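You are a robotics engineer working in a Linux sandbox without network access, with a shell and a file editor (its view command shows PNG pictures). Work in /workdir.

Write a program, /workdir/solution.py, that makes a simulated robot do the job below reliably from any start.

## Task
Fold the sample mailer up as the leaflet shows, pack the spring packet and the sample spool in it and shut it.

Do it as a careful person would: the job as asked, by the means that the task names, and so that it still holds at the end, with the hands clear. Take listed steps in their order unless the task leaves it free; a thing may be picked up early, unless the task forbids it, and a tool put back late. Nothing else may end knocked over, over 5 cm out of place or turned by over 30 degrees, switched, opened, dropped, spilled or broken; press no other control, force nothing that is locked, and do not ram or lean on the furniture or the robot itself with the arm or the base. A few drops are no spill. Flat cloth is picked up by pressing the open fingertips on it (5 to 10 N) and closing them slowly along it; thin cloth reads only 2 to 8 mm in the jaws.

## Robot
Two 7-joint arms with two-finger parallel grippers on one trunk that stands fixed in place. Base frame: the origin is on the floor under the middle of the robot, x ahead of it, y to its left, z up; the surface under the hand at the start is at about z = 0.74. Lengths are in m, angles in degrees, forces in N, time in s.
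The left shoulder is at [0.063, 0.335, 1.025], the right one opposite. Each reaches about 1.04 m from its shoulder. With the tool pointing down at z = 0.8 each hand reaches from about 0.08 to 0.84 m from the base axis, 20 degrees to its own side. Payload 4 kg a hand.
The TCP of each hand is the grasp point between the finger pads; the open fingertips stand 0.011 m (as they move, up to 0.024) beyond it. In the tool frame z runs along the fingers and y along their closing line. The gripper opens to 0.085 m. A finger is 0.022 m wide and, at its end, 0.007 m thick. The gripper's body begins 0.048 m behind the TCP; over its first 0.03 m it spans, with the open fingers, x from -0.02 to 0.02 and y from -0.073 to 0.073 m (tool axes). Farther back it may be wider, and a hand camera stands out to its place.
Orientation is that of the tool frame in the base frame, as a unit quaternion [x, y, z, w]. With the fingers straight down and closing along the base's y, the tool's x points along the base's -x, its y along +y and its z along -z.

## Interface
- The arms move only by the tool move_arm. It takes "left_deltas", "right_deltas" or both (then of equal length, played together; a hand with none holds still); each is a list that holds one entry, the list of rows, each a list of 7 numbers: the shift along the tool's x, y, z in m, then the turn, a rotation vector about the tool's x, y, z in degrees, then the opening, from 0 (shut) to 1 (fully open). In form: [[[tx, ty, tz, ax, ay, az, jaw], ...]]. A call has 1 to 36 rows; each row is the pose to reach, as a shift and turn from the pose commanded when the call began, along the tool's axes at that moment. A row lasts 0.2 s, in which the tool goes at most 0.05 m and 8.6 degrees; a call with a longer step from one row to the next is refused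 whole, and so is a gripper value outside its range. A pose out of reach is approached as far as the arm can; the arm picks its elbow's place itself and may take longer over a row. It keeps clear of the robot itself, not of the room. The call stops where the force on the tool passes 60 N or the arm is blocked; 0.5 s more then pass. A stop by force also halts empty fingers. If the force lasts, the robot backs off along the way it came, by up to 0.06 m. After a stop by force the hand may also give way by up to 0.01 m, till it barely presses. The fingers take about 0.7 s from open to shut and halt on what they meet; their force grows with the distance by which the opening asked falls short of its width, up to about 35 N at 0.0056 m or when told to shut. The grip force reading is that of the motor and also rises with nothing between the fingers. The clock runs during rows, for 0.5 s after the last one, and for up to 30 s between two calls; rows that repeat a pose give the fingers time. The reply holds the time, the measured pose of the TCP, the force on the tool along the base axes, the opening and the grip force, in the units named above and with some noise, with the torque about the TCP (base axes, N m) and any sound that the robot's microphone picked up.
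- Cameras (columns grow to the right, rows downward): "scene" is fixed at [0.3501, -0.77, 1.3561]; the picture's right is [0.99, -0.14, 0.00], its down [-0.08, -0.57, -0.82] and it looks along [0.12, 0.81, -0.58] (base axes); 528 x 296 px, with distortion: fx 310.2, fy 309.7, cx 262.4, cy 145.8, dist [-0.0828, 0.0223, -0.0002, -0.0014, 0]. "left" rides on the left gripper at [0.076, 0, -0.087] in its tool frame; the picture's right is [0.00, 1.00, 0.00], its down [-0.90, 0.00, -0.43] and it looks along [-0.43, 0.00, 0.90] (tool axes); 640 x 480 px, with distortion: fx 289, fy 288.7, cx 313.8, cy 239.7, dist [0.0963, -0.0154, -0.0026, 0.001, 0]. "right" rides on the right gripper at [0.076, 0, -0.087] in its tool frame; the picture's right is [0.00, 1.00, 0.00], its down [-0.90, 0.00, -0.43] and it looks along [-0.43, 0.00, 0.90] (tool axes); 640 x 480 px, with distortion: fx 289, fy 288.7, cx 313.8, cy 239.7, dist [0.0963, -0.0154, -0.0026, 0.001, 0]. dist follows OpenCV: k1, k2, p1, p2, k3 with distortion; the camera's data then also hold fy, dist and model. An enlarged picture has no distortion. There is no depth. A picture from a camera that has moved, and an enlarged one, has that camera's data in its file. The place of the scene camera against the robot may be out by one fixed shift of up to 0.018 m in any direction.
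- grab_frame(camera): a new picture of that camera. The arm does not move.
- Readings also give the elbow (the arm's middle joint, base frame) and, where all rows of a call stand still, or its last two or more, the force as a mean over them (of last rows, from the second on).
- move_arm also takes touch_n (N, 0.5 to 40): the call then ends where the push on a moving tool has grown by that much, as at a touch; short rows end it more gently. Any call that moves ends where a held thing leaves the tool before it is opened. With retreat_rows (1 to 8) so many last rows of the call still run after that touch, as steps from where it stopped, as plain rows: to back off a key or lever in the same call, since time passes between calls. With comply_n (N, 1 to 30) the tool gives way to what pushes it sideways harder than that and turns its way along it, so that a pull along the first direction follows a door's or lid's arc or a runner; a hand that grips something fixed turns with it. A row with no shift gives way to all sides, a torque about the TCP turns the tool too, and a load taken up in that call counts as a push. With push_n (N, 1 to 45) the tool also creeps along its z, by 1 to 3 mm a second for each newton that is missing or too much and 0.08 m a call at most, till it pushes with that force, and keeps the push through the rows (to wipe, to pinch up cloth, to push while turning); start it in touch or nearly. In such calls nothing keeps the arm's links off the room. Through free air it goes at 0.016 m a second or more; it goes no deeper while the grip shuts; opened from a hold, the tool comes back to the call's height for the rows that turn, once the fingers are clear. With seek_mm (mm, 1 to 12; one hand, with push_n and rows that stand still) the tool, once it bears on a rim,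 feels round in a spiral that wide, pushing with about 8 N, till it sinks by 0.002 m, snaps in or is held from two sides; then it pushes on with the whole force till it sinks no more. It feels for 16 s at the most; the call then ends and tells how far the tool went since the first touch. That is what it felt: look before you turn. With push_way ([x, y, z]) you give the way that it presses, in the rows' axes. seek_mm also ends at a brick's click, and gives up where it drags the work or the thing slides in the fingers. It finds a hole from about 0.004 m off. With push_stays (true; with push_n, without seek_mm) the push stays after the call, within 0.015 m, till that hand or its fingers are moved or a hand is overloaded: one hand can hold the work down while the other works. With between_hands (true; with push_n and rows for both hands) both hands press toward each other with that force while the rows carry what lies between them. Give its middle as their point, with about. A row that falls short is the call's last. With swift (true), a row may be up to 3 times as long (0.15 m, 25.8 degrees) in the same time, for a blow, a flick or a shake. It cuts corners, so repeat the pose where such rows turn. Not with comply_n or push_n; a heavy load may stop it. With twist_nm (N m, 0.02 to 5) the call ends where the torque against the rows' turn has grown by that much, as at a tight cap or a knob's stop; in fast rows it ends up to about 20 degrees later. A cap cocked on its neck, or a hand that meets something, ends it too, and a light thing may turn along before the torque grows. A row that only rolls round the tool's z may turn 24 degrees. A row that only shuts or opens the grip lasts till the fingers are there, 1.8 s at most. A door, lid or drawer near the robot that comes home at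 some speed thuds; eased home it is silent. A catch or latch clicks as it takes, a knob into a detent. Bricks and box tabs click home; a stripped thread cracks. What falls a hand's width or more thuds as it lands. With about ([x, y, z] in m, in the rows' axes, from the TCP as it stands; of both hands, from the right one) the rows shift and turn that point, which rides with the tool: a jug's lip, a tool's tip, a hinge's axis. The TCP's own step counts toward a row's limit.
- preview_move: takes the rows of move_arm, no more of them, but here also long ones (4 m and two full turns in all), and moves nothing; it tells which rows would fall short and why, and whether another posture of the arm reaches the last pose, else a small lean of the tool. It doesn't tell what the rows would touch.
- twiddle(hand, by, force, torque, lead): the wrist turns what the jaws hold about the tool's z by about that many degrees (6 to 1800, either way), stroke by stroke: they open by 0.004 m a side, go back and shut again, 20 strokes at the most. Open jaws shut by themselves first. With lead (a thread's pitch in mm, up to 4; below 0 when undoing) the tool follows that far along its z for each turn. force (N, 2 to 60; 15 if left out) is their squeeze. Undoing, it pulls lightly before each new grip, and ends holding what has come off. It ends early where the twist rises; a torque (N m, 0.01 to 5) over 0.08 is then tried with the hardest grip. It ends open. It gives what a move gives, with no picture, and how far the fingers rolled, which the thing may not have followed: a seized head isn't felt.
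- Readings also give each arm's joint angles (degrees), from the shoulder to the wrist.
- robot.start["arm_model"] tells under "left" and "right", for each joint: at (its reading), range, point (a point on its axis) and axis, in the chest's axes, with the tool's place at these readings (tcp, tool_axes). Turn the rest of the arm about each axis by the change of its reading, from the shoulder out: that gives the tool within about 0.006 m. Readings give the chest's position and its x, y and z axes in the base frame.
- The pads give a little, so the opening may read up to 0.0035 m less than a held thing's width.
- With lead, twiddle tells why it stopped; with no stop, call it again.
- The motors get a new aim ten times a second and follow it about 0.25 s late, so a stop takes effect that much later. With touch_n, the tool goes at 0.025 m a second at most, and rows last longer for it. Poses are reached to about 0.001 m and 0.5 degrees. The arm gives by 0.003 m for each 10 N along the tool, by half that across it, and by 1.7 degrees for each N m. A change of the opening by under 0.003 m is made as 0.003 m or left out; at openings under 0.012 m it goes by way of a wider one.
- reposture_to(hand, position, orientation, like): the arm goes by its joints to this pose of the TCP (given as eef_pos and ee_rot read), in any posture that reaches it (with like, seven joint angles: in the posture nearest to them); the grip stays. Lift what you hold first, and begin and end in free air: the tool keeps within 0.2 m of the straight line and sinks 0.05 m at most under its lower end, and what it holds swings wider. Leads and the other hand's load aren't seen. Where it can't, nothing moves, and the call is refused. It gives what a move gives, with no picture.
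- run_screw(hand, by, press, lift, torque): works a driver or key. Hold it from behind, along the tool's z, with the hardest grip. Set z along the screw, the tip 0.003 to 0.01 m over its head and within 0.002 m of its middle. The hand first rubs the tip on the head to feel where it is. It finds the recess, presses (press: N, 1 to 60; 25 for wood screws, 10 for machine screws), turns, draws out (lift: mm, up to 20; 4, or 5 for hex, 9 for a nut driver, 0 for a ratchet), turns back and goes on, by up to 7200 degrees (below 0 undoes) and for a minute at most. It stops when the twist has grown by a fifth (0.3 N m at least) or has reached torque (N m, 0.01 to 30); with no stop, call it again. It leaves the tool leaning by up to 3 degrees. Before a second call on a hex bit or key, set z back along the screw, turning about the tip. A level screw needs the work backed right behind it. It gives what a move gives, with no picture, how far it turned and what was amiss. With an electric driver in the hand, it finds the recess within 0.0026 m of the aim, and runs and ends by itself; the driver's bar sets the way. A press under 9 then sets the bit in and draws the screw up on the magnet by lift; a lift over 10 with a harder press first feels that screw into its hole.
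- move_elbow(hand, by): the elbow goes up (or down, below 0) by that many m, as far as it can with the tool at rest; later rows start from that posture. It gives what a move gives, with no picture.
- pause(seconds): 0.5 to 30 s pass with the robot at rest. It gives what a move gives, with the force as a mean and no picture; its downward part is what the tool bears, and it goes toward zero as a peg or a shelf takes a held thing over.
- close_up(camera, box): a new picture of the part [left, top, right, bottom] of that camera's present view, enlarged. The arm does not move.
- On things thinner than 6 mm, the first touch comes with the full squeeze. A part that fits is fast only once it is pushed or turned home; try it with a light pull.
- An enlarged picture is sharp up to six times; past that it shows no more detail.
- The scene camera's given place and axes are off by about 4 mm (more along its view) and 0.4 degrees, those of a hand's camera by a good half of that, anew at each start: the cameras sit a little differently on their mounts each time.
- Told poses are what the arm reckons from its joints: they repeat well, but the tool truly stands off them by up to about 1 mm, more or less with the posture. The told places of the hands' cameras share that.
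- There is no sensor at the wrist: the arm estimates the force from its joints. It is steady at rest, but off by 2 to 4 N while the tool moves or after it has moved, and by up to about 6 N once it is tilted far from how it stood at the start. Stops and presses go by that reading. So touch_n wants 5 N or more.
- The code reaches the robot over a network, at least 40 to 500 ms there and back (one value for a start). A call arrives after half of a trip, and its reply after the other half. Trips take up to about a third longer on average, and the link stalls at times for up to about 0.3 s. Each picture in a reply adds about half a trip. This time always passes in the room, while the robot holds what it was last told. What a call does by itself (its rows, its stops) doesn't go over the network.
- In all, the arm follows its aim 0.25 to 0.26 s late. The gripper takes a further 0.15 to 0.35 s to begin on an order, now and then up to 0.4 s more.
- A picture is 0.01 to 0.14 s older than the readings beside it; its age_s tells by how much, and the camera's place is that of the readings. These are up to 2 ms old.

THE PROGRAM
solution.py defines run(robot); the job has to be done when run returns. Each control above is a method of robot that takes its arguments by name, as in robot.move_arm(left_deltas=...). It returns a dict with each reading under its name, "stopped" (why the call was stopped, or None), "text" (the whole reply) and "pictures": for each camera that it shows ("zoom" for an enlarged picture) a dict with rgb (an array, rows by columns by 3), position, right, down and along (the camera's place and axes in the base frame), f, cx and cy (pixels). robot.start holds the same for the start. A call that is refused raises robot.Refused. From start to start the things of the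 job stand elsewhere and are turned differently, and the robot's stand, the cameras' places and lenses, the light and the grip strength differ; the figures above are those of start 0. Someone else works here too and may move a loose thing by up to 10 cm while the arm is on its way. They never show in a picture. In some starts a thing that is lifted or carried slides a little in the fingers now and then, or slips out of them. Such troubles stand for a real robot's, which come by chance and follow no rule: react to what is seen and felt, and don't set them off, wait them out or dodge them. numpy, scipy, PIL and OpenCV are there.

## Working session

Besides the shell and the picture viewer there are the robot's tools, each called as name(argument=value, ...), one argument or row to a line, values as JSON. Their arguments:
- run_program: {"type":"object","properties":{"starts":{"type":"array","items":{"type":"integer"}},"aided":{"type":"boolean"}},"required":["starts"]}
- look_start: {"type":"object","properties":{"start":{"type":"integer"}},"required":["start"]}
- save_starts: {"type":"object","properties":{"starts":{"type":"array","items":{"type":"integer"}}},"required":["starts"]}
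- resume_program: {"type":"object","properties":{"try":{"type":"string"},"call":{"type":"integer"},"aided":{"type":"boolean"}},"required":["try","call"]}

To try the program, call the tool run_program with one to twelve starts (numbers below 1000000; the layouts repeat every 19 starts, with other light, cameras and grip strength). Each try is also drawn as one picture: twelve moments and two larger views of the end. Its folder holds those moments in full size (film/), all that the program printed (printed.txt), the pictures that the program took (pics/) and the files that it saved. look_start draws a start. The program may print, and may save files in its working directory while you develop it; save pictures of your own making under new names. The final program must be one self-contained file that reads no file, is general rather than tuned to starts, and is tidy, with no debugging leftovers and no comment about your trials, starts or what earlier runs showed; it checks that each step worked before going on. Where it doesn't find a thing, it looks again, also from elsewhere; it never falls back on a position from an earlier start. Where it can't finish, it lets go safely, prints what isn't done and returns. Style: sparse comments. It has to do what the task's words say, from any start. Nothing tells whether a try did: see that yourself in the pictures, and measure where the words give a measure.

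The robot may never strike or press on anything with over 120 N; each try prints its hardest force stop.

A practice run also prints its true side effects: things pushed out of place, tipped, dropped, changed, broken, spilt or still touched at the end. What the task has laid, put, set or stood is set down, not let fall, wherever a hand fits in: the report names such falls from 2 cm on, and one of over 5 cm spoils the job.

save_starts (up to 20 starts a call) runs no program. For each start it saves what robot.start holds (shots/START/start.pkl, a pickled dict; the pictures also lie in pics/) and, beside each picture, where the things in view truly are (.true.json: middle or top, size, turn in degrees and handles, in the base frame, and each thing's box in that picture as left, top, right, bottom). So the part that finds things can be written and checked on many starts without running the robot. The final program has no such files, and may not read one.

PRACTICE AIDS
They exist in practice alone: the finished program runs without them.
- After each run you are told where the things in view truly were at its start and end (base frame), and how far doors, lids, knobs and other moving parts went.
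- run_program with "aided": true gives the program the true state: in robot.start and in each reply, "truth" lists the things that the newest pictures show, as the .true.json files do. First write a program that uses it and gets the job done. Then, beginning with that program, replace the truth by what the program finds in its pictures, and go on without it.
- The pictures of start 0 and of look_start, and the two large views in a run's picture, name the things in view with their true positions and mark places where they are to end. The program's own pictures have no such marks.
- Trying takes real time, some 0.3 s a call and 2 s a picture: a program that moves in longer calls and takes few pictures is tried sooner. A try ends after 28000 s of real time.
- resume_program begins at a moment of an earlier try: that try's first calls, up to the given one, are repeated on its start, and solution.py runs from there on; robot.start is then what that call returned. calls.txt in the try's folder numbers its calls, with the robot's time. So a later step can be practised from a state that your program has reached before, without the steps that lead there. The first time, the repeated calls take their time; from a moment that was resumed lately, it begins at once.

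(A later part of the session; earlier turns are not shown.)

run_program(
  starts=[72,74,75,96,100,101,103,106,107,108],
)

```text
start 72: the program ran to its end; ended at 671 s after 263 calls; force stops 0; side effects: none; picture: runs/047_start72/film.png
truly, at the start (base frame, m): sample mailer middle [0.563, -0.039, 0.741], turned 151.0 degrees; spring packet middle [0.698, -0.279, 0.749], turned -155.0 degrees; sample mailer inside top [0.561, -0.042, 0.743], turned 151.0 degrees; sample spool middle [0.678, 0.434, 0.749], turned -48.0 degrees; sample mailer lid middle [0.48, -0.192, 0.741], turned to -0.0 degrees (shut 90.0, open 0.0); sample mailer tuck flap middle [0.44, -0.265, 0.741], turned to -0.0 degrees (shut 90.0, open 0.0); sample mailer left lid wing middle [0.572, -0.243, 0.741], turned to 0.0 degrees (shut 90.0, open 0.0); sample mailer back wall middle [0.521, -0.116, 0.741], turned to -0.0 degrees (shut 90.0, open 0.0); sample mailer right front ear middle [0.504, 0.092, 0.741], turned to -0.0 degrees (shut 90.0, open 0.0); sample mailer right lid wing middle [0.387, -0.142, 0.741], turned to 0.0 degrees (shut 90.0, open 0.0); sample mailer left back ear middle [0.623, -0.17, 0.741], turned to 0.0 degrees (shut 90.0, open 0.0); sample mailer right back ear middle [0.421, -0.06, 0.741], turned to 0.0 degrees (shut 90.0, open 0.0); sample mailer right inner wall middle [0.393, 0.054, 0.741], turned to -0.0 degrees (shut 90.0, open 0.0); sample mailer right wall top middle [0.423, 0.037, 0.741], turned to -0.0 degrees (shut 90.0, open 0.0); sample mailer right outer wall middle [0.453, 0.021, 0.741], turned to -0.0 degrees (shut 90.0, open 0.0); sample mailer left outer wall middle [0.673, -0.099, 0.741], turned to -0.0 degrees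 (shut 90.0, open 0.0)
truly, at the end (base frame, m): sample mailer middle [0.507, 0.0, 0.741], turned -89.0 degrees; sample mailer right wall top middle [0.509, -0.09, 0.805], turned to 86.8 degrees (shut 90.0, open 0.0); sample mailer left wall top middle [0.505, 0.09, 0.805], turned to 83.5 degrees (shut 90.0, open 0.0); sample mailer right outer wall middle [0.509, -0.094, 0.773], turned to 89.6 degrees (shut 90.0, open 0.0); sample mailer left outer wall middle [0.505, 0.093, 0.773], turned to 89.6 degrees (shut 90.0, open 0.0); sample mailer right inner wall middle [0.509, -0.087, 0.774], turned to 92.5 degrees (shut 90.0, open 0.0); sample mailer right lid wing middle [0.51, -0.078, 0.779], turned to 101.2 degrees (shut 90.0, open 0.0); sample mailer left inner wall middle [0.505, 0.086, 0.774], turned to 95.8 degrees (shut 90.0, open 0.0); sample mailer lid middle [0.507, 0.0, 0.802], turned to 91.4 degrees (shut 90.0, open 0.0); sample mailer front wall middle [0.45, -0.001, 0.773], turned to 89.3 degrees (shut 90.0, open 0.0); sample mailer tuck flap middle [0.453, -0.001, 0.772], turned to 88.2 degrees (shut 90.0, open 0.0); sample mailer back wall middle [0.563, 0.001, 0.773], turned to 91.0 degrees (shut 90.0, open 0.0)
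truly, parts that move: sample mailer lid turns from 90 (shut) to 0 (open) degrees: -0 at the start, -1.4 to 91.4 on the way, 91.4 at the end; sample mailer tuck flap turns from 90 (shut) to 0 (open) degrees: -0 at the start, -0 to 115.2 on the way, 88.2 at the end; sample mailer left lid wing turns from 90 (shut) to 0 (open) degrees: 0 at the start, -1.3 to 172 on the way, 101.3 at the end; sample mailer back wall turns from 90 (shut) to 0 (open) degrees: -0 at the start, -0 to 148.5 on the way, 91 at the end; sample mailer right front ear turns from 90 (shut) to 0 (open) degrees: -0 at the start, -36.9 to 168.7 on the way, 89.5 at the end; sample mailer right lid wing turns from 90 (shut) to 0 (open) degrees: 0 at the start, -0.3 to 172 on the way, 101.2 at the end; sample mailer left back ear turns from 90 (shut) to 0 (open) degrees: 0 at the start, -29.2 to 172 on the way, 89.5 at the end; sample mailer right back ear turns from 90 (shut) to 0 (open) degrees: 0 at the start, -29.2 to 165 on the way, 89.5 at the end

start 74: the program ran to its end; ended at 749 s after 256 calls; force stops 0; side effects: none; picture: runs/047_start74/film.png
truly, at the start (base frame, m): sample mailer middle [0.588, 0.039, 0.741], turned 169.0 degrees; spring packet middle [0.689, -0.233, 0.749], turned -4.0 degrees; sample mailer inside top [0.587, 0.035, 0.743], turned 169.0 degrees; sample spool middle [0.466, 0.235, 0.749], turned 41.0 degrees; sample mailer right front ear middle [0.492, 0.147, 0.741], turned to -0.0 degrees (shut 90.0, open 0.0); sample mailer front wall middle [0.605, 0.125, 0.741], turned to 0.0 degrees (shut 90.0, open 0.0); sample mailer tuck flap middle [0.538, -0.213, 0.741], turned to -0.0 degrees (shut 90.0, open 0.0); sample mailer right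 outer wall middle [0.466, 0.064, 0.741], turned to -0.0 degrees (shut 90.0, open 0.0); sample mailer right wall top middle [0.431, 0.07, 0.741], turned to 0.0 degrees (shut 90.0, open 0.0); sample mailer right inner wall middle [0.398, 0.077, 0.741], turned to 0.0 degrees (shut 90.0, open 0.0); sample mailer lid middle [0.554, -0.132, 0.741], turned to -0.0 degrees (shut 90.0, open 0.0); sample mailer right lid wing middle [0.451, -0.112, 0.741], turned to 0.0 degrees (shut 90.0, open 0.0); sample mailer right back ear middle [0.458, -0.023, 0.741], turned to 0.0 degrees (shut 90.0, open 0.0); sample mailer left lid wing middle [0.657, -0.153, 0.741], turned to 0.0 degrees (shut 90.0, open 0.0); sample mailer left front ear middle [0.718, 0.102, 0.741], turned to -0.0 degrees (shut 90.0, open 0.0); sample mailer back wall middle [0.571, -0.047, 0.741], turned to -0.0 degrees (shut 90.0, open 0.0)
truly, at the end (base frame, m): sample mailer middle [0.505, 0.0, 0.741], turned -88.0 degrees; sample mailer right wall top middle [0.508, -0.09, 0.805], turned to 87.4 degrees (shut 90.0, open 0.0); sample mailer left wall top middle [0.502, 0.09, 0.805], turned to 86.3 degrees (shut 90.0, open 0.0); sample mailer right outer wall middle [0.508, -0.094, 0.773], turned to 89.6 degrees (shut 90.0, open 0.0); sample mailer left outer wall middle [0.502, 0.093, 0.773], turned to 89.6 degrees (shut 90.0, open 0.0); sample mailer right inner wall middle [0.508, -0.086, 0.774], turned to 91.9 degrees (shut 90.0, open 0.0); sample mailer left inner wall middle [0.503, 0.086, 0.774], turned to 93.0 degrees (shut 90.0, open 0.0); sample mailer right lid wing middle [0.508, -0.077, 0.779], turned to 101.3 degrees (shut 90.0, open 0.0); sample mailer lid middle [0.506, 0.0, 0.802], turned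 to 91.5 degrees (shut 90.0, open 0.0); sample mailer front wall middle [0.448, -0.002, 0.773], turned to 89.4 degrees (shut 90.0, open 0.0); sample mailer tuck flap middle [0.451, -0.002, 0.772], turned to 88.1 degrees (shut 90.0, open 0.0); sample mailer back wall middle [0.561, 0.002, 0.773], turned to 90.9 degrees (shut 90.0, open 0.0)
truly, parts that move: sample mailer right front ear turns from 90 (shut) to 0 (open) degrees: -0 at the start, -34 to 168.2 on the way, 89.5 at the end; sample mailer front wall turns from 90 (shut) to 0 (open) degrees: 0 at the start, 0 to 148.4 on the way, 89.4 at the end; sample mailer tuck flap turns from 90 (shut) to 0 (open) degrees: -0 at the start, -0 to 115.2 on the way, 88.1 at the end; sample mailer right outer wall turns from 90 (shut) to 0 (open) degrees: -0 at the start, -0.9 to 90.4 on the way, 89.6 at the end; sample mailer right wall top turns from 90 (shut) to 0 (open) degrees: 0 at the start, 0 to 98.9 on the way, 87.4 at the end; sample mailer right inner wall turns from 90 (shut) to 0 (open) degrees: 0 at the start, 0 to 100 on the way, 91.9 at the end; sample mailer lid turns from 90 (shut) to 0 (open) degrees: -0 at the start, -1.4 to 91.5 on the way, 91.5 at the end; sample mailer right lid wing turns from 90 (shut) to 0 (open) degrees: 0 at the start, 0 to 172 on the way, 101.3 at the end

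start 75: the program ran to its end; ended at 692 s after 257 calls; force stops 0; side effects: none; picture: runs/047_start75/film.png
truly, at the start (base frame, m): sample mailer middle [0.528, 0.001, 0.741], turned 154.0 degrees; spring packet middle [0.454, -0.351, 0.749], turned -59.0 degrees; sample mailer inside top [0.526, -0.003, 0.743], turned 154.0 degrees; sample spool middle [0.415, 0.381, 0.749], turned 142.0 degrees; sample mailer left lid wing middle [0.544, -0.203, 0.741], turned to 0.0 degrees (shut 90.0, open 0.0); sample mailer lid middle [0.45, -0.155, 0.741], turned to -0.0 degrees (shut 90.0, open 0.0); sample mailer left back ear middle [0.592, -0.128, 0.741], turned to 0.0 degrees (shut 90.0, open 0.0); sample mailer back wall middle [0.489, -0.078, 0.741], turned to -0.0 degrees (shut 90.0, open 0.0); sample mailer right front ear middle [0.464, 0.13, 0.741], turned to -0.0 degrees (shut 90.0, open 0.0); sample mailer tuck flap middle [0.414, -0.23, 0.741], turned to -0.0 degrees (shut 90.0, open 0.0); sample mailer right lid wing middle [0.356, -0.109, 0.741], turned to 0.0 degrees (shut 90.0, open 0.0); sample mailer left outer wall middle [0.64, -0.055, 0.741], turned to -0.0 degrees (shut 90.0, open 0.0); sample mailer front wall middle [0.567, 0.079, 0.741], turned to 0.0 degrees (shut 90.0, open 0.0); sample mailer left wall top middle [0.671, -0.07, 0.741], turned to 0.0 degrees (shut 90.0, open 0.0); sample mailer right wall top middle [0.385, 0.072, 0.741], turned to 0.0 degrees (shut 90.0, open 0.0); sample mailer right outer wall middle [0.416, 0.056, 0.741], turned to -0.0 degrees (shut 90.0, open 0.0)
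truly, at the end (base frame, m): sample mailer middle [0.506, 0.0, 0.741], turned -88.0 degrees; sample mailer right wall top middle [0.509, -0.09, 0.805], turned to 87.8 degrees (shut 90.0, open 0.0); sample mailer left wall top middle [0.504, 0.09, 0.805], turned to 87.5 degrees (shut 90.0, open 0.0); sample mailer right outer wall middle [0.509, -0.094, 0.773], turned to 89.6 degrees (shut 90.0, open 0.0); sample mailer left outer wall middle [0.504, 0.093, 0.773], turned to 89.6 degrees (shut 90.0, open 0.0); sample mailer right lid wing middle [0.51, -0.08, 0.779], turned to 94.2 degrees (shut 90.0, open 0.0); sample mailer right inner wall middle [0.509, -0.087, 0.774], turned to 91.6 degrees (shut 90.0, open 0.0); sample mailer left inner wall middle [0.504, 0.086, 0.774], turned to 91.9 degrees (shut 90.0, open 0.0); sample mailer left lid wing middle [0.505, 0.077, 0.779], turned to 101.3 degrees (shut 90.0, open 0.0); sample mailer lid middle [0.507, 0.0, 0.802], turned to 91.5 degrees (shut 90.0, open 0.0); sample mailer front wall middle [0.45, -0.002, 0.773], turned to 89.3 degrees (shut 90.0, open 0.0); sample mailer tuck flap middle [0.453, -0.002, 0.772], turned to 88.1 degrees (shut 90.0, open 0.0); sample mailer back wall middle [0.562, 0.002, 0.773], turned to 90.9 degrees (shut 90.0, open 0.0); leaflet middle [0.864, 0.03, 0.873], turned -90.0 degrees
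truly, parts that move: sample mailer left lid wing turns from 90 (shut) to 0 (open) degrees: 0 at the start, 0 to 172 on the way, 101.3 at the end; sample mailer lid turns from 90 (shut) to 0 (open) degrees: -0 at the start, -1.4 to 91.5 on the way, 91.5 at the end; sample mailer left back ear turns from 90 (shut) to 0 (open) degrees: 0 at the start, -30 to 163.4 on the way, 89.5 at the end; sample mailer back wall turns from 90 (shut) to 0 (open) degrees: -0 at the start, -0 to 148.6 on the way, 90.9 at the end; sample mailer right front ear turns from 90 (shut) to 0 (open) degrees: -0 at the start, -34.3 to 167.4 on the way, 89.5 at the end; sample mailer tuck flap turns from 90 (shut) to 0 (open) degrees: -0 at the start, -0 to 115.3 on the way, 88.1 at the end; sample mailer right lid wing turns from 90 (shut) to 0 (open) degrees: 0 at the start, 0 to 172 on the way, 94.2 at the end; sample mailer left outer wall turns from 90 (shut) to 0 (open) degrees: -0 at the start, -0 to 90.4 on the way, 89.6 at the end

start 96: the program ran to its end; ended at 628 s after 257 calls; force stops 0; side effects: none; picture: runs/047_start96/film.png
truly, at the start (base frame, m): sample mailer middle [0.507, -0.047, 0.741], turned -88.0 degrees; spring packet middle [0.376, -0.285, 0.749], turned 62.0 degrees; sample mailer inside top [0.511, -0.047, 0.743], turned -88.0 degrees; sample spool middle [0.579, 0.328, 0.749], turned -118.0 degrees; sample mailer left inner wall middle [0.502, 0.147, 0.741], turned to 0.0 degrees (shut 90.0, open 0.0); sample mailer left wall top middle [0.503, 0.113, 0.741], turned to 0.0 degrees (shut 90.0, open 0.0); sample mailer left outer wall middle [0.504, 0.078, 0.741], turned to -0.0 degrees (shut 90.0, open 0.0); sample mailer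 left back ear middle [0.591, 0.071, 0.741], turned to 0.0 degrees (shut 90.0, open 0.0); sample mailer right inner wall middle [0.513, -0.241, 0.741], turned to 0.0 degrees (shut 90.0, open 0.0); sample mailer right wall top middle [0.512, -0.207, 0.741], turned to 0.0 degrees (shut 90.0, open 0.0); sample mailer left front ear middle [0.417, 0.065, 0.741], turned to -0.0 degrees (shut 90.0, open 0.0); sample mailer right outer wall middle [0.511, -0.172, 0.741], turned to -0.0 degrees (shut 90.0, open 0.0); sample mailer right front ear middle [0.424, -0.164, 0.741], turned to -0.0 degrees (shut 90.0, open 0.0); sample mailer left lid wing middle [0.679, 0.064, 0.741], turned to 0.0 degrees (shut 90.0, open 0.0); sample mailer right back ear middle [0.597, -0.159, 0.741], turned to 0.0 degrees (shut 90.0, open 0.0); sample mailer back wall middle [0.595, -0.044, 0.741], turned to -0.0 degrees (shut 90.0, open 0.0)
truly, at the end (base frame, m): sample mailer middle [0.502, 0.002, 0.741], turned -88.0 degrees; sample mailer right wall top middle [0.505, -0.088, 0.805], turned to 89.0 degrees (shut 90.0, open 0.0); sample mailer left wall top middle [0.499, 0.093, 0.805], turned to 88.0 degrees (shut 90.0, open 0.0); sample mailer right outer wall middle [0.505, -0.091, 0.773], turned to 89.6 degrees (shut 90.0, open 0.0); sample mailer left outer wall middle [0.499, 0.096, 0.773], turned to 89.6 degrees (shut 90.0, open 0.0); sample mailer right inner wall middle [0.505, -0.084, 0.774], turned to 90.3 degrees (shut 90.0, open 0.0); sample mailer left inner wall middle [0.5, 0.089, 0.774], turned to 91.3 degrees (shut 90.0, open 0.0); sample mailer right lid wing middle [0.506, -0.075, 0.779], turned to 101.0 degrees (shut 90.0, open 0.0); sample mailer left lid wing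 middle [0.501, 0.08, 0.779], turned to 101.1 degrees (shut 90.0, open 0.0); sample mailer lid middle [0.503, 0.002, 0.802], turned to 91.4 degrees (shut 90.0, open 0.0); sample mailer front wall middle [0.445, 0.001, 0.773], turned to 89.3 degrees (shut 90.0, open 0.0); sample mailer tuck flap middle [0.448, 0.001, 0.772], turned to 88.1 degrees (shut 90.0, open 0.0); sample mailer back wall middle [0.558, 0.004, 0.773], turned to 91.0 degrees (shut 90.0, open 0.0)
truly, parts that move: sample mailer left inner wall turns from 90 (shut) to 0 (open) degrees: 0 at the start, 0 to 106.6 on the way, 91.3 at the end; sample mailer left wall top turns from 90 (shut) to 0 (open) degrees: 0 at the start, 0 to 99.2 on the way, 88 at the end; sample mailer left outer wall turns from 90 (shut) to 0 (open) degrees: -0 at the start, -2.3 to 90.4 on the way, 89.6 at the end; sample mailer left back ear turns from 90 (shut) to 0 (open) degrees: 0 at the start, -31.5 to 156.7 on the way, 89.5 at the end; sample mailer right inner wall turns from 90 (shut) to 0 (open) degrees: 0 at the start, 0 to 104.9 on the way, 90.3 at the end; sample mailer right wall top turns from 90 (shut) to 0 (open) degrees: 0 at the start, -0.1 to 99.3 on the way, 89 at the end; sample mailer left front ear turns from 90 (shut) to 0 (open) degrees: -0 at the start, -27.9 to 166.6 on the way, 89.5 at the end; sample mailer right outer wall turns from 90 (shut) to 0 (open) degrees: -0 at the start, -0 to 90.4 on the way, 89.6 at the end

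start 100: the program ran to its end; ended at 656 s after 247 calls; force stops 0; side effects: none; picture: runs/047_start100/film.png
truly, at the start (base frame, m): sample mailer middle [0.534, 0.087, 0.741], turned -46.0 degrees; spring packet middle [0.685, -0.293, 0.749], turned -98.0 degrees; sample mailer inside top [0.537, 0.09, 0.743], turned -46.0 degrees; sample spool middle [0.635, 0.423, 0.749], turned 23.0 degrees; sample mailer left lid wing middle [0.586, 0.284, 0.741], turned to 0.0 degrees (shut 90.0, open 0.0); sample mailer left back ear middle [0.516, 0.23, 0.741], turned to 0.0 degrees (shut 90.0, open 0.0); sample mailer left inner wall middle [0.399, 0.227, 0.741], turned to 0.0 degrees (shut 90.0, open 0.0); sample mailer left wall top middle [0.423, 0.202, 0.741], turned to 0.0 degrees (shut 90.0, open 0.0); sample mailer left outer wall middle [0.447, 0.177, 0.741], turned to -0.0 degrees (shut 90.0, open 0.0); sample mailer lid middle [0.659, 0.208, 0.741], turned to -0.0 degrees (shut 90.0, open 0.0); sample mailer right front ear middle [0.551, -0.056, 0.741], turned to -0.0 degrees (shut 90.0, open 0.0); sample mailer back wall middle [0.597, 0.148, 0.741], turned to -0.0 degrees (shut 90.0, open 0.0); sample mailer tuck flap middle [0.719, 0.266, 0.741], turned to -0.0 degrees (shut 90.0, open 0.0); sample mailer left front ear middle [0.392, 0.11, 0.741], turned to -0.0 degrees (shut 90.0, open 0.0); sample mailer right inner wall middle [0.669, -0.053, 0.741], turned to 0.0 degrees (shut 90.0, open 0.0); sample mailer right wall top middle [0.645, -0.028, 0.741], turned to 0.0 degrees (shut 90.0, open 0.0)
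truly, at the end (base frame, m): sample mailer middle [0.506, 0.0, 0.741], turned -89.0 degrees; sample mailer left wall top middle [0.504, 0.09, 0.805], turned to 87.8 degrees (shut 90.0, open 0.0); sample mailer right wall top middle [0.508, -0.09, 0.805], turned to 86.9 degrees (shut 90.0, open 0.0); sample mailer left outer wall middle [0.504, 0.094, 0.773], turned to 89.6 degrees (shut 90.0, open 0.0); sample mailer right outer wall middle [0.508, -0.093, 0.773], turned to 89.6 degrees (shut 90.0, open 0.0); sample mailer left inner wall middle [0.504, 0.087, 0.774], turned to 91.5 degrees (shut 90.0, open 0.0); sample mailer right inner wall middle [0.508, -0.086, 0.774], turned to 92.5 degrees (shut 90.0, open 0.0); sample mailer left lid wing middle [0.505, 0.078, 0.779], turned to 101.3 degrees (shut 90.0, open 0.0); sample mailer right lid wing middle [0.509, -0.077, 0.779], turned to 101.2 degrees (shut 90.0, open 0.0); sample mailer lid middle [0.506, 0.0, 0.802], turned to 91.5 degrees (shut 90.0, open 0.0); sample mailer front wall middle [0.449, -0.001, 0.773], turned to 89.3 degrees (shut 90.0, open 0.0); sample mailer tuck flap middle [0.452, -0.001, 0.772], turned to 88.1 degrees (shut 90.0, open 0.0); sample mailer back wall middle [0.562, 0.002, 0.773], turned to 90.9 degrees (shut 90.0, open 0.0)
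truly, parts that move: sample mailer left lid wing turns from 90 (shut) to 0 (open) degrees: 0 at the start, 0 to 172 on the way, 101.3 at the end; sample mailer left back ear turns from 90 (shut) to 0 (open) degrees: 0 at the start, -33.9 to 159 on the way, 89.5 at the end; sample mailer left inner wall turns from 90 (shut) to 0 (open) degrees: 0 at the start, 0 to 103.7 on the way, 91.5 at the end; sample mailer left wall top turns from 90 (shut) to 0 (open) degrees: 0 at the start, 0 to 99.3 on the way, 87.8 at the end; sample mailer left outer wall turns from 90 (shut) to 0 (open) degrees: -0 at the start, -2 to 90.4 on the way, 89.6 at the end; sample mailer lid turns from 90 (shut) to 0 (open) degrees: -0 at the start, -1.2 to 91.5 on the way, 91.5 at the end; sample mailer right front ear turns from 90 (shut) to 0 (open) degrees: -0 at the start, -33.7 to 168.3 on the way, 89.5 at the end; sample mailer back wall turns from 90 (shut) to 0 (open) degrees: -0 at the start, -0 to 149.5 on the way, 90.9 at the end

start 101: the program ran to its end; ended at 629 s after 262 calls; force stops 0; side effects: none; picture: runs/047_start101/film.png
truly, at the start (base frame, m): sample mailer middle [0.553, 0.037, 0.741], turned 109.0 degrees; spring packet middle [0.394, -0.276, 0.749], turned 112.0 degrees; sample mailer inside top [0.549, 0.035, 0.743], turned 109.0 degrees; sample spool middle [0.344, 0.221, 0.749], turned 160.0 degrees; sample mailer left back ear middle [0.51, -0.1, 0.741], turned to 0.0 degrees (shut 90.0, open 0.0); sample mailer left lid wing middle [0.423, -0.121, 0.741], turned to 0.0 degrees (shut 90.0, open 0.0); sample mailer left inner wall middle [0.618, -0.146, 0.741], turned to 0.0 degrees (shut 90.0, open 0.0); sample mailer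 left wall top middle [0.606, -0.114, 0.741], turned to 0.0 degrees (shut 90.0, open 0.0); sample mailer left outer wall middle [0.595, -0.081, 0.741], turned to -0.0 degrees (shut 90.0, open 0.0); sample mailer right inner wall middle [0.489, 0.22, 0.741], turned to 0.0 degrees (shut 90.0, open 0.0); sample mailer right wall top middle [0.5, 0.188, 0.741], turned to 0.0 degrees (shut 90.0, open 0.0); sample mailer right outer wall middle [0.512, 0.155, 0.741], turned to -0.0 degrees (shut 90.0, open 0.0); sample mailer right front ear middle [0.597, 0.174, 0.741], turned to -0.0 degrees (shut 90.0, open 0.0); sample mailer back wall middle [0.47, 0.007, 0.741], turned to -0.0 degrees (shut 90.0, open 0.0); sample mailer right back ear middle [0.433, 0.116, 0.741], turned to 0.0 degrees (shut 90.0, open 0.0); sample mailer lid middle [0.389, -0.021, 0.741], turned to -0.0 degrees (shut 90.0, open 0.0)
truly, at the end (base frame, m): sample mailer middle [0.507, 0.002, 0.741], turned -90.0 degrees; sample mailer right wall top middle [0.508, -0.088, 0.805], turned to 88.6 degrees (shut 90.0, open 0.0); sample mailer left wall top middle [0.507, 0.092, 0.805], turned to 87.0 degrees (shut 90.0, open 0.0); sample mailer right outer wall middle [0.508, -0.091, 0.773], turned to 89.6 degrees (shut 90.0, open 0.0); sample mailer right inner wall middle [0.508, -0.084, 0.774], turned to 90.7 degrees (shut 90.0, open 0.0); sample mailer right lid wing middle [0.509, -0.075, 0.779], turned to 101.2 degrees (shut 90.0, open 0.0); sample mailer left outer wall middle [0.507, 0.096, 0.773], turned to 89.6 degrees (shut 90.0, open 0.0); sample mailer left lid wing middle [0.508, 0.083, 0.779], turned to 93.0 degrees (shut 90.0, open 0.0); sample mailer left inner wall middle [0.507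, 0.089, 0.774], turned to 92.4 degrees (shut 90.0, open 0.0); sample mailer lid middle [0.508, 0.002, 0.802], turned to 91.4 degrees (shut 90.0, open 0.0); sample mailer front wall middle [0.45, 0.002, 0.773], turned to 89.3 degrees (shut 90.0, open 0.0); sample mailer tuck flap middle [0.453, 0.002, 0.772], turned to 88.2 degrees (shut 90.0, open 0.0); sample mailer back wall middle [0.563, 0.002, 0.773], turned to 91.0 degrees (shut 90.0, open 0.0); leaflet middle [0.826, 0.005, 0.873], turned -83.0 degrees
truly, parts that move: sample mailer left back ear turns from 90 (shut) to 0 (open) degrees: 0 at the start, -34.2 to 167 on the way, 89.5 at the end; sample mailer left lid wing turns from 90 (shut) to 0 (open) degrees: 0 at the start, -1.4 to 172 on the way, 93 at the end; sample mailer left inner wall turns from 90 (shut) to 0 (open) degrees: 0 at the start, 0 to 105.5 on the way, 92.4 at the end; sample mailer left wall top turns from 90 (shut) to 0 (open) degrees: 0 at the start, -0.2 to 99.3 on the way, 87 at the end; sample mailer left outer wall turns from 90 (shut) to 0 (open) degrees: -0 at the start, -0 to 90.4 on the way, 89.6 at the end; sample mailer right inner wall turns from 90 (shut) to 0 (open) degrees: 0 at the start, 0 to 99.6 on the way, 90.7 at the end; sample mailer right wall top turns from 90 (shut) to 0 (open) degrees: 0 at the start, 0 to 99.1 on the way, 88.6 at the end; sample mailer right outer wall turns from 90 (shut) to 0 (open) degrees: -0 at the start, -0.2 to 90.4 on the way, 89.6 at the end

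start 103: the program ran to its end; ended at 622 s after 256 calls; force stops 0; side effects: none; picture: runs/047_start103/film.png
truly, at the start (base frame, m): sample mailer middle [0.449, 0.053, 0.741], turned 169.0 degrees; spring packet middle [0.514, -0.384, 0.749], turned -97.0 degrees; sample mailer inside top [0.448, 0.05, 0.743], turned 169.0 degrees; sample spool middle [0.596, 0.212, 0.749], turned 16.0 degrees; sample mailer left lid wing middle [0.518, -0.139, 0.741], turned to 0.0 degrees (shut 90.0, open 0.0); sample mailer lid middle [0.415, -0.118, 0.741], turned to -0.0 degrees (shut 90.0, open 0.0); sample mailer left back ear middle [0.545, -0.054, 0.741], turned to 0.0 degrees (shut 90.0, open 0.0); sample mailer tuck flap middle [0.399, -0.199, 0.741], turned to -0.0 degrees (shut 90.0, open 0.0); sample mailer back wall middle [0.432, -0.033, 0.741], turned to -0.0 degrees (shut 90.0, open 0.0); sample mailer front wall middle [0.466, 0.139, 0.741], turned to 0.0 degrees (shut 90.0, open 0.0); sample mailer left front ear middle [0.579, 0.116, 0.741], turned to -0.0 degrees (shut 90.0, open 0.0); sample mailer left outer wall middle [0.572, 0.029, 0.741], turned to -0.0 degrees (shut 90.0, open 0.0); sample mailer left wall top middle [0.606, 0.022, 0.741], turned to 0.0 degrees (shut 90.0, open 0.0); sample mailer right lid wing middle [0.312, -0.097, 0.741], turned to 0.0 degrees (shut 90.0, open 0.0); sample mailer left inner wall middle [0.639, 0.015, 0.741], turned to 0.0 degrees (shut 90.0, open 0.0); leaflet middle [0.807, -0.138, 0.873], turned -108.0 degrees
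truly, at the end (base frame, m): sample mailer middle [0.506, -0.001, 0.741], turned -89.0 degrees; sample mailer right wall top middle [0.507, -0.091, 0.805], turned to 88.5 degrees (shut 90.0, open 0.0); sample mailer left wall top middle [0.504, 0.089, 0.805], turned to 88.7 degrees (shut 90.0, open 0.0); sample mailer right outer wall middle [0.508, -0.094, 0.773], turned to 89.6 degrees (shut 90.0, open 0.0); sample mailer left outer wall middle [0.504, 0.093, 0.773], turned to 89.6 degrees (shut 90.0, open 0.0); sample mailer right inner wall middle [0.507, -0.087, 0.774], turned to 90.9 degrees (shut 90.0, open 0.0); sample mailer right lid wing middle [0.508, -0.078, 0.779], turned to 101.1 degrees (shut 90.0, open 0.0); sample mailer left inner wall middle [0.504, 0.086, 0.774], turned to 90.6 degrees (shut 90.0, open 0.0); sample mailer left lid wing middle [0.505, 0.077, 0.779], turned to 101.0 degrees (shut 90.0, open 0.0); sample mailer lid middle [0.506, -0.001, 0.802], turned to 91.5 degrees (shut 90.0, open 0.0); sample mailer front wall middle [0.449, -0.002, 0.773], turned to 89.3 degrees (shut 90.0, open 0.0); sample mailer tuck flap middle [0.452, -0.002, 0.772], turned to 88.1 degrees (shut 90.0, open 0.0); sample mailer back wall middle [0.562, 0.0, 0.773], turned to 91.0 degrees (shut 90.0, open 0.0); leaflet middle [0.812, -0.138, 0.873], turned -107.0 degrees
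truly, parts that move: sample mailer left lid wing turns from 90 (shut) to 0 (open) degrees: 0 at the start, -0.6 to 172 on the way, 101 at the end; sample mailer lid turns from 90 (shut) to 0 (open) degrees: -0 at the start, -1.4 to 91.5 on the way, 91.5 at the end; sample mailer left back ear turns from 90 (shut) to 0 (open) degrees: 0 at the start, -34.9 to 164.5 on the way, 89.5 at the end; sample mailer tuck flap turns from 90 (shut) to 0 (open) degrees: -0 at the start, -0 to 115.3 on the way, 88.1 at the end; sample mailer back wall turns from 90 (shut) to 0 (open) degrees: -0 at the start, -0 to 149.7 on the way, 91 at the end; sample mailer front wall turns from 90 (shut) to 0 (open) degrees: 0 at the start, 0 to 147.2 on the way, 89.3 at the end; sample mailer left front ear turns from 90 (shut) to 0 (open) degrees: -0 at the start, -28.8 to 164.9 on the way, 89.5 at the end; sample mailer left outer wall turns from 90 (shut) to 0 (open) degrees: -0 at the start, -0 to 90.4 on the way, 89.6 at the end

start 106: the program ran to its end; ended at 680 s after 256 calls; force stops 0; side effects: none; picture: runs/047_start106/film.png
truly, at the start (base frame, m): sample mailer middle [0.596, -0.024, 0.741], turned 118.0 degrees; spring packet middle [0.553, -0.338, 0.749], turned -8.0 degrees; sample mailer inside top [0.593, -0.026, 0.743], turned 118.0 degrees; sample spool middle [0.513, 0.311, 0.749], turned -1.0 degrees; sample mailer right inner wall middle [0.506, 0.148, 0.741], turned to 0.0 degrees (shut 90.0, open 0.0); sample mailer left lid wing middle [0.49, -0.198, 0.741], turned to 0.0 degrees (shut 90.0, open 0.0); sample mailer right wall top middle [0.522, 0.118, 0.741], turned to 0.0 degrees (shut 90.0, open 0.0); sample mailer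 right outer wall middle [0.538, 0.087, 0.741], turned to -0.0 degrees (shut 90.0, open 0.0); sample mailer left back ear middle [0.573, -0.166, 0.741], turned to 0.0 degrees (shut 90.0, open 0.0); sample mailer right front ear middle [0.62, 0.118, 0.741], turned to -0.0 degrees (shut 90.0, open 0.0); sample mailer lid middle [0.442, -0.105, 0.741], turned to -0.0 degrees (shut 90.0, open 0.0); sample mailer right back ear middle [0.466, 0.038, 0.741], turned to 0.0 degrees (shut 90.0, open 0.0); sample mailer tuck flap middle [0.368, -0.143, 0.741], turned to -0.0 degrees (shut 90.0, open 0.0); sample mailer back wall middle [0.518, -0.065, 0.741], turned to -0.0 degrees (shut 90.0, open 0.0); sample mailer left outer wall middle [0.654, -0.135, 0.741], turned to -0.0 degrees (shut 90.0, open 0.0); sample mailer left wall top middle [0.67, -0.166, 0.741], turned to 0.0 degrees (shut 90.0, open 0.0)
truly, at the end (base frame, m): sample mailer middle [0.509, -0.001, 0.741], turned -90.0 degrees; sample mailer right wall top middle [0.509, -0.091, 0.805], turned to 87.1 degrees (shut 90.0, open 0.0); sample mailer left wall top middle [0.509, 0.09, 0.805], turned to 86.5 degrees (shut 90.0, open 0.0); sample mailer right outer wall middle [0.509, -0.094, 0.773], turned to 89.6 degrees (shut 90.0, open 0.0); sample mailer left outer wall middle [0.509, 0.093, 0.773], turned to 89.6 degrees (shut 90.0, open 0.0); sample mailer right inner wall middle [0.509, -0.087, 0.774], turned to 92.2 degrees (shut 90.0, open 0.0); sample mailer right lid wing middle [0.51, -0.078, 0.779], turned to 101.2 degrees (shut 90.0, open 0.0); sample mailer left inner wall middle [0.509, 0.086, 0.774], turned to 92.9 degrees (shut 90.0, open 0.0); sample mailer left lid wing middle [0.51, 0.079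, 0.779], turned to 94.8 degrees (shut 90.0, open 0.0); sample mailer lid middle [0.509, -0.001, 0.802], turned to 91.4 degrees (shut 90.0, open 0.0); sample mailer front wall middle [0.452, -0.001, 0.773], turned to 89.3 degrees (shut 90.0, open 0.0); sample mailer tuck flap middle [0.455, -0.001, 0.772], turned to 88.1 degrees (shut 90.0, open 0.0); sample mailer back wall middle [0.565, -0.001, 0.773], turned to 91.0 degrees (shut 90.0, open 0.0); leaflet middle [0.906, 0.121, 0.873], turned -76.0 degrees
truly, parts that move: sample mailer right inner wall turns from 90 (shut) to 0 (open) degrees: 0 at the start, 0 to 101.2 on the way, 92.2 at the end; sample mailer left lid wing turns from 90 (shut) to 0 (open) degrees: 0 at the start, -0.2 to 172 on the way, 94.8 at the end; sample mailer right wall top turns from 90 (shut) to 0 (open) degrees: 0 at the start, 0 to 98.9 on the way, 87.1 at the end; sample mailer right outer wall turns from 90 (shut) to 0 (open) degrees: -0 at the start, -0.6 to 90.4 on the way, 89.6 at the end; sample mailer left back ear turns from 90 (shut) to 0 (open) degrees: 0 at the start, -29 to 163.6 on the way, 89.5 at the end; sample mailer right front ear turns from 90 (shut) to 0 (open) degrees: -0 at the start, -34 to 170.4 on the way, 89.5 at the end; sample mailer lid turns from 90 (shut) to 0 (open) degrees: -0 at the start, -1.4 to 91.4 on the way, 91.4 at the end; sample mailer right back ear turns from 90 (shut) to 0 (open) degrees: 0 at the start, -29 to 161.2 on the way, 89.5 at the end

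start 107: the program ran to its end; ended at 542 s after 234 calls; force stops 0; side effects: none; picture: runs/047_start107/film.png
truly, at the start (base frame, m): sample mailer middle [0.528, -0.039, 0.741], turned 148.0 degrees; spring packet middle [0.513, -0.348, 0.749], turned 62.0 degrees; sample mailer inside top [0.526, -0.043, 0.743], turned 148.0 degrees; sample spool middle [0.392, 0.304, 0.749], turned 57.0 degrees; sample mailer left lid wing middle [0.525, -0.243, 0.741], turned to 0.0 degrees (shut 90.0, open 0.0); sample mailer right front ear middle [0.476, 0.095, 0.741], turned to -0.0 degrees (shut 90.0, open 0.0); sample mailer tuck flap middle [0.392, -0.257, 0.741], turned to -0.0 degrees (shut 90.0, open 0.0); sample mailer lid middle [0.436, -0.187, 0.741], turned to -0.0 degrees (shut 90.0, open 0.0); sample mailer front wall middle [0.574, 0.035, 0.741], turned to 0.0 degrees (shut 90.0, open 0.0); sample mailer left back ear middle [0.58, -0.174, 0.741], turned to 0.0 degrees (shut 90.0, open 0.0); sample mailer right outer wall middle [0.422, 0.027, 0.741], turned to -0.0 degrees (shut 90.0, open 0.0); sample mailer right wall top middle [0.392, 0.045, 0.741], turned to 0.0 degrees (shut 90.0, open 0.0); sample mailer right inner wall middle [0.363, 0.063, 0.741], turned to 0.0 degrees (shut 90.0, open 0.0); sample mailer back wall middle [0.481, -0.114, 0.741], turned to -0.0 degrees (shut 90.0, open 0.0); sample mailer right lid wing middle [0.346, -0.132, 0.741], turned to 0.0 degrees (shut 90.0, open 0.0); sample mailer left outer wall middle [0.634, -0.105, 0.741], turned to -0.0 degrees (shut 90.0, open 0.0)
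truly, at the end (base frame, m): sample mailer middle [0.588, -0.007, 0.741], turned -86.0 degrees; spring packet middle [0.493, -0.201, 0.749], turned 176.0 degrees; sample mailer inside top [0.592, -0.007, 0.743], turned -86.0 degrees; sample spool middle [0.439, 0.449, 0.749], turned 27.0 degrees; sample mailer right front ear middle [0.563, -0.099, 0.772], turned to 89.5 degrees (shut 90.0, open 0.0); sample mailer right wall top middle [0.595, -0.097, 0.805], turned to 88.2 degrees (shut 90.0, open 0.0); sample mailer right outer wall middle [0.595, -0.1, 0.773], turned to 89.6 degrees (shut 90.0, open 0.0); sample mailer right lid wing middle [0.662, -0.107, 0.859], turned to 0.6 degrees (shut 90.0, open 0.0); sample mailer front wall middle [0.531, -0.011, 0.773], turned to 89.2 degrees (shut 90.0, open 0.0); sample mailer lid middle [0.655, -0.002, 0.859], turned to -9.1 degrees (shut 90.0, open 0.0); sample mailer tuck flap middle [0.658, -0.002, 0.94], turned to 23.2 degrees (shut 90.0, open 0.0); sample mailer back wall middle [0.645, -0.003, 0.773], turned to 89.1 degrees (shut 90.0, open 0.0); sample mailer left wall top middle [0.581, 0.083, 0.805], turned to 87.5 degrees (shut 90.0, open 0.0); sample mailer left inner wall middle [0.581, 0.079, 0.774], turned to 91.9 degrees (shut 90.0, open 0.0); sample mailer left outer wall middle [0.581, 0.086, 0.773], turned to 89.6 degrees (shut 90.0, open 0.0); sample mailer left lid wing middle [0.647, 0.103, 0.859], turned to -1.4 degrees (shut 90.0, open 0.0)
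truly, parts that move: sample mailer left lid wing turns from 90 (shut) to 0 (open) degrees: 0 at the start, -1.4 to 0.2 on the way, -1.4 at the end; sample mailer right front ear turns from 90 (shut) to 0 (open) degrees: -0 at the start, -30.4 to 166.6 on the way, 89.5 at the end; sample mailer tuck flap turns from 90 (shut) to 0 (open) degrees: -0 at the start, -0 to 89.9 on the way, 23.2 at the end; sample mailer lid turns from 90 (shut) to 0 (open) degrees: -0 at the start, -23.1 to 7.4 on the way, -9.1 at the end; sample mailer front wall turns from 90 (shut) to 0 (open) degrees: 0 at the start, 0 to 147.6 on the way, 89.2 at the end; sample mailer left back ear turns from 90 (shut) to 0 (open) degrees: 0 at the start, -35.9 to 164.7 on the way, 89.5 at the end; sample mailer right outer wall turns from 90 (shut) to 0 (open) degrees: -0 at the start, -0 to 90.4 on the way, 89.6 at the end; sample mailer right wall top turns from 90 (shut) to 0 (open) degrees: 0 at the start, 0 to 98.9 on the way, 88.2 at the end
Not done: packing the spring packet and the sample spool, shutting the lid (the mailer could not be found).

start 108: the program ran to its end; ended at 660 s after 276 calls; force stops 0; side effects: none; picture: runs/047_start108/film.png
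truly, at the start (base frame, m): sample mailer middle [0.447, -0.048, 0.741], turned -114.0 degrees; spring packet middle [0.605, -0.306, 0.749], turned 171.0 degrees; sample mailer inside top [0.451, -0.049, 0.743], turned -114.0 degrees; sample spool middle [0.52, 0.389, 0.749], turned 150.0 degrees; sample mailer right back ear middle [0.479, -0.188, 0.741], turned to 0.0 degrees (shut 90.0, open 0.0); sample mailer right lid wing middle [0.563, -0.215, 0.741], turned to 0.0 degrees (shut 90.0, open 0.0); sample mailer right outer wall middle [0.396, -0.162, 0.741], turned to -0.0 degrees (shut 90.0, open 0.0); sample mailer back wall middle [0.527, -0.084, 0.741], turned to -0.0 degrees (shut 90.0, open 0.0); sample mailer right wall top middle [0.382, -0.194, 0.741], turned to 0.0 degrees (shut 90.0, open 0.0); sample mailer lid middle [0.606, -0.119, 0.741], turned to -0.0 degrees (shut 90.0, open 0.0); sample mailer right inner wall middle [0.368, -0.225, 0.741], turned to 0.0 degrees (shut 90.0, open 0.0); sample mailer left inner wall middle [0.526, 0.129, 0.741], turned to 0.0 degrees (shut 90.0, open 0.0); sample mailer tuck flap middle [0.682, -0.153, 0.741], turned to -0.0 degrees (shut 90.0, open 0.0); sample mailer left wall top middle [0.512, 0.098, 0.741], turned to 0.0 degrees (shut 90.0, open 0.0); sample mailer right front ear middle [0.321, -0.117, 0.741], turned to -0.0 degrees (shut 90.0, open 0.0); sample mailer left front ear middle [0.415, 0.093, 0.741], turned to -0.0 degrees (shut 90.0, open 0.0)
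truly, at the end (base frame, m): sample mailer middle [0.506, 0.002, 0.741], turned -89.0 degrees; sample mailer left wall top middle [0.504, 0.092, 0.805], turned to 87.9 degrees (shut 90.0, open 0.0); sample mailer right wall top middle [0.508, -0.088, 0.805], turned to 86.8 degrees (shut 90.0, open 0.0); sample mailer left outer wall middle [0.504, 0.095, 0.773], turned to 89.6 degrees (shut 90.0, open 0.0); sample mailer right outer wall middle [0.508, -0.092, 0.773], turned to 89.6 degrees (shut 90.0, open 0.0); sample mailer left lid wing middle [0.506, 0.082, 0.779], turned to 94.2 degrees (shut 90.0, open 0.0); sample mailer left inner wall middle [0.504, 0.088, 0.774], turned to 91.5 degrees (shut 90.0, open 0.0); sample mailer right lid wing middle [0.509, -0.079, 0.779], turned to 91.6 degrees (shut 90.0, open 0.0); sample mailer right inner wall middle [0.508, -0.085, 0.774], turned to 92.5 degrees (shut 90.0, open 0.0); sample mailer lid middle [0.506, 0.002, 0.802], turned to 91.4 degrees (shut 90.0, open 0.0); sample mailer front wall middle [0.449, 0.001, 0.773], turned to 89.3 degrees (shut 90.0, open 0.0); sample mailer tuck flap middle [0.452, 0.001, 0.772], turned to 88.2 degrees (shut 90.0, open 0.0); sample mailer back wall middle [0.562, 0.003, 0.773], turned to 91.0 degrees (shut 90.0, open 0.0); leaflet middle [0.891, -0.102, 0.873], turned -93.0 degrees
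truly, parts that move: sample mailer right back ear turns from 90 (shut) to 0 (open) degrees: 0 at the start, -34.3 to 159.9 on the way, 89.5 at the end; sample mailer right lid wing turns from 90 (shut) to 0 (open) degrees: 0 at the start, 0 to 172 on the way, 91.6 at the end; sample mailer right outer wall turns from 90 (shut) to 0 (open) degrees: -0 at the start, -0.2 to 90.4 on the way, 89.6 at the end; sample mailer back wall turns from 90 (shut) to 0 (open) degrees: -0 at the start, -0 to 149.6 on the way, 91 at the end; sample mailer right wall top turns from 90 (shut) to 0 (open) degrees: 0 at the start, 0 to 98.8 on the way, 86.8 at the end; sample mailer lid turns from 90 (shut) to 0 (open) degrees: -0 at the start, -1.3 to 91.4 on the way, 91.4 at the end; sample mailer right inner wall turns from 90 (shut) to 0 (open) degrees: 0 at the start, 0 to 99.9 on the way, 92.5 at the end; sample mailer left inner wall turns from 90 (shut) to 0 (open) degrees: 0 at the start, 0 to 101.8 on the way, 91.5 at the end
```

```bash
cd /workdir
ls runs/047_start107 runs/047_start107/pics | tail -32; tail -22 runs/047_start107/calls.txt | cut -c1-200
```

```text
229_left.json
229_left.png
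233_right.json
233_right.png
236_right.json
236_right.png
237_left.json
237_left.png
240_right.json
240_right.png
243_right.json
243_right.png
248_right.json
248_right.png
249_left.json
249_left.png
251_right.json
251_right.png
252_left.json
252_left.png
255_right.json
255_right.png
258_right.json
258_right.png
261_right.json
261_right.png
266_left.json
266_left.png
269_left.json
269_left.png
272_left.json
272_left.png
213 515.5 s grab_frame
214 519.4 s move_arm
215 520.6 s pause
216 520.7 s grab_frame
217 522.3 s move_arm
218 523.5 s pause
219 523.6 s grab_frame
220 525.5 s move_arm
221 526.7 s pause
222 526.8 s grab_frame
223 529.2 s move_arm
224 530.2 s move_arm
225 532.1 s move_arm
226 533.4 s pause
227 533.5 s grab_frame
228 534.8 s move_arm
229 536.0 s pause
230 536.1 s grab_frame
231 537.4 s move_arm
232 538.5 s pause
233 538.7 s grab_frame
234 541.7 s move_arm
```

View /workdir/runs/047_start107/film.png

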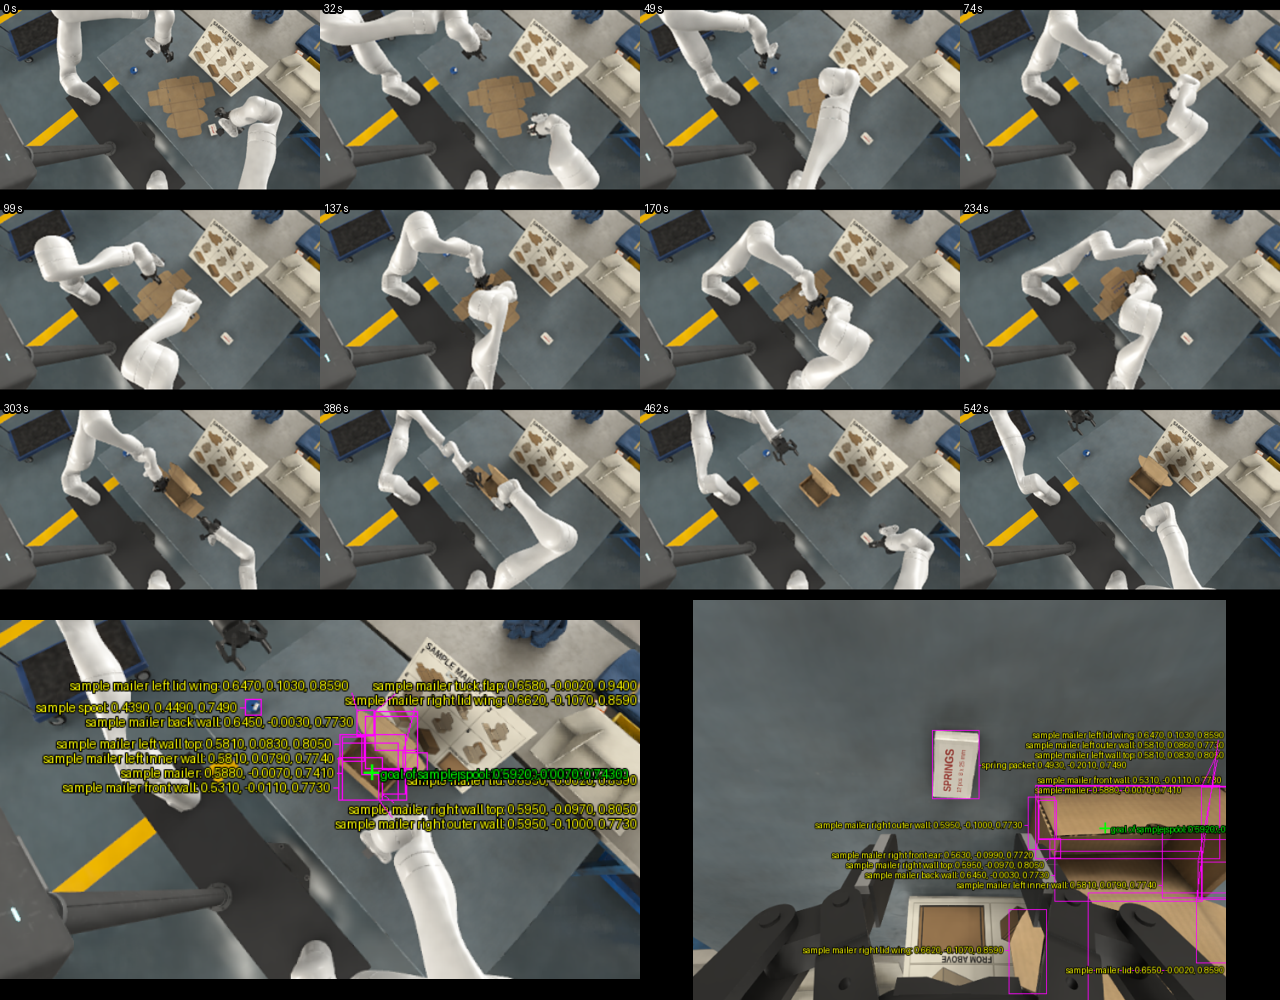

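```bash
cd /workdir && ls runs/047_start107/pics/*.png | tail -28 | xargs -n1 basename | tr '\n' ' '; cat runs/047_start107/pics/266_left.json | head -c 900; echo; sed -n 185,234p runs/047_start107/calls.txt | awk '{printf "%s:%s:%s ", $1,$2,substr($4,1,4)}'; cat > dev/mont.py <<'E'
import sys,glob,cv2,numpy as np
def mont(files,out,cols=4,s=0.5):
    ims=[]
    for f in files:
        im=cv2.imread(f); im=cv2.resize(im,(int(640*s),int(480*s)),interpolation=cv2.INTER_AREA)
        cv2.putText(im,f.split('/')[-3][4:].replace('start','')+' '+f.split('/')[-1][:-4],(4,14),0,0.45,(0,255,255),1); ims.append(im)
    while len(ims)%cols: ims.append(np.zeros_like(ims[0]))
    cv2.imwrite(out,np.vstack([np.hstack(ims[i:i+cols]) for i in range(0,len(ims),cols)]))
if __name__=='__main__': mont(sys.argv[4:],sys.argv[1],int(sys.argv[2]),float(sys.argv[3]))
E
python3 dev/mont.py /tmp/a.png 5 0.42 $(ls /workdir/runs/047_start107/pics/*.png | tail -25)
```

```text
175_left.png 183_left.png 190_left.png 204_left.png 208_right.png 209_left.png 213_right.png 216_right.png 221_left.png 225_right.png 226_left.png 228_right.png 229_left.png 233_right.png 236_right.png 237_left.png 240_right.png 243_right.png 248_right.png 249_left.png 251_right.png 252_left.png 255_right.png 258_right.png 261_right.png 266_left.png 269_left.png 272_left.png {"position": [0.48, 0.2614, 1.037], "right": [-1.0, 0.0014, 0.0035], "down": [-0.0014, 0.7373, -0.6755], "along": [-0.0036, -0.6756, -0.7373], "f": 289.0, "cx": 313.8, "cy": 239.7, "fy": 288.7, "dist": [0.0963, -0.0154, -0.0026, 0.001, 0], "model": "radial", "age_s": 0.035}
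185:476.7:move 186:480.7:move 187:481.9:paus 188:482.0:grab 189:482.2:grab 190:484.0:paus 191:484.1:grab 192:484.3:grab 193:487.4:move 194:488.6:paus 195:488.7:grab 196:492.5:move 197:493.7:paus 198:493.8:grab 199:494.0:grab 200:500.5:move 201:501.7:paus 202:501.8:grab 203:503.2:move 204:504.5:paus 205:504.6:grab 206:507.7:move 207:511.9:move 208:513.1:paus 209:513.2:grab 210:513.4:grab 211:515.2:paus 212:515.3:grab 213:515.5:grab 214:519.4:move 215:520.6:paus 216:520.7:grab 217:522.3:move 218:523.5:paus 219:523.6:grab 220:525.5:move 221:526.7:paus 222:526.8:grab 223:529.2:move 224:530.2:move 225:532.1:move 226:533.4:paus 227:533.5:grab 228:534.8:move 229:536.0:paus 230:536.1:grab 231:537.4:move 232:538.5:paus 233:538.7:grab 234:541.7:move 
```

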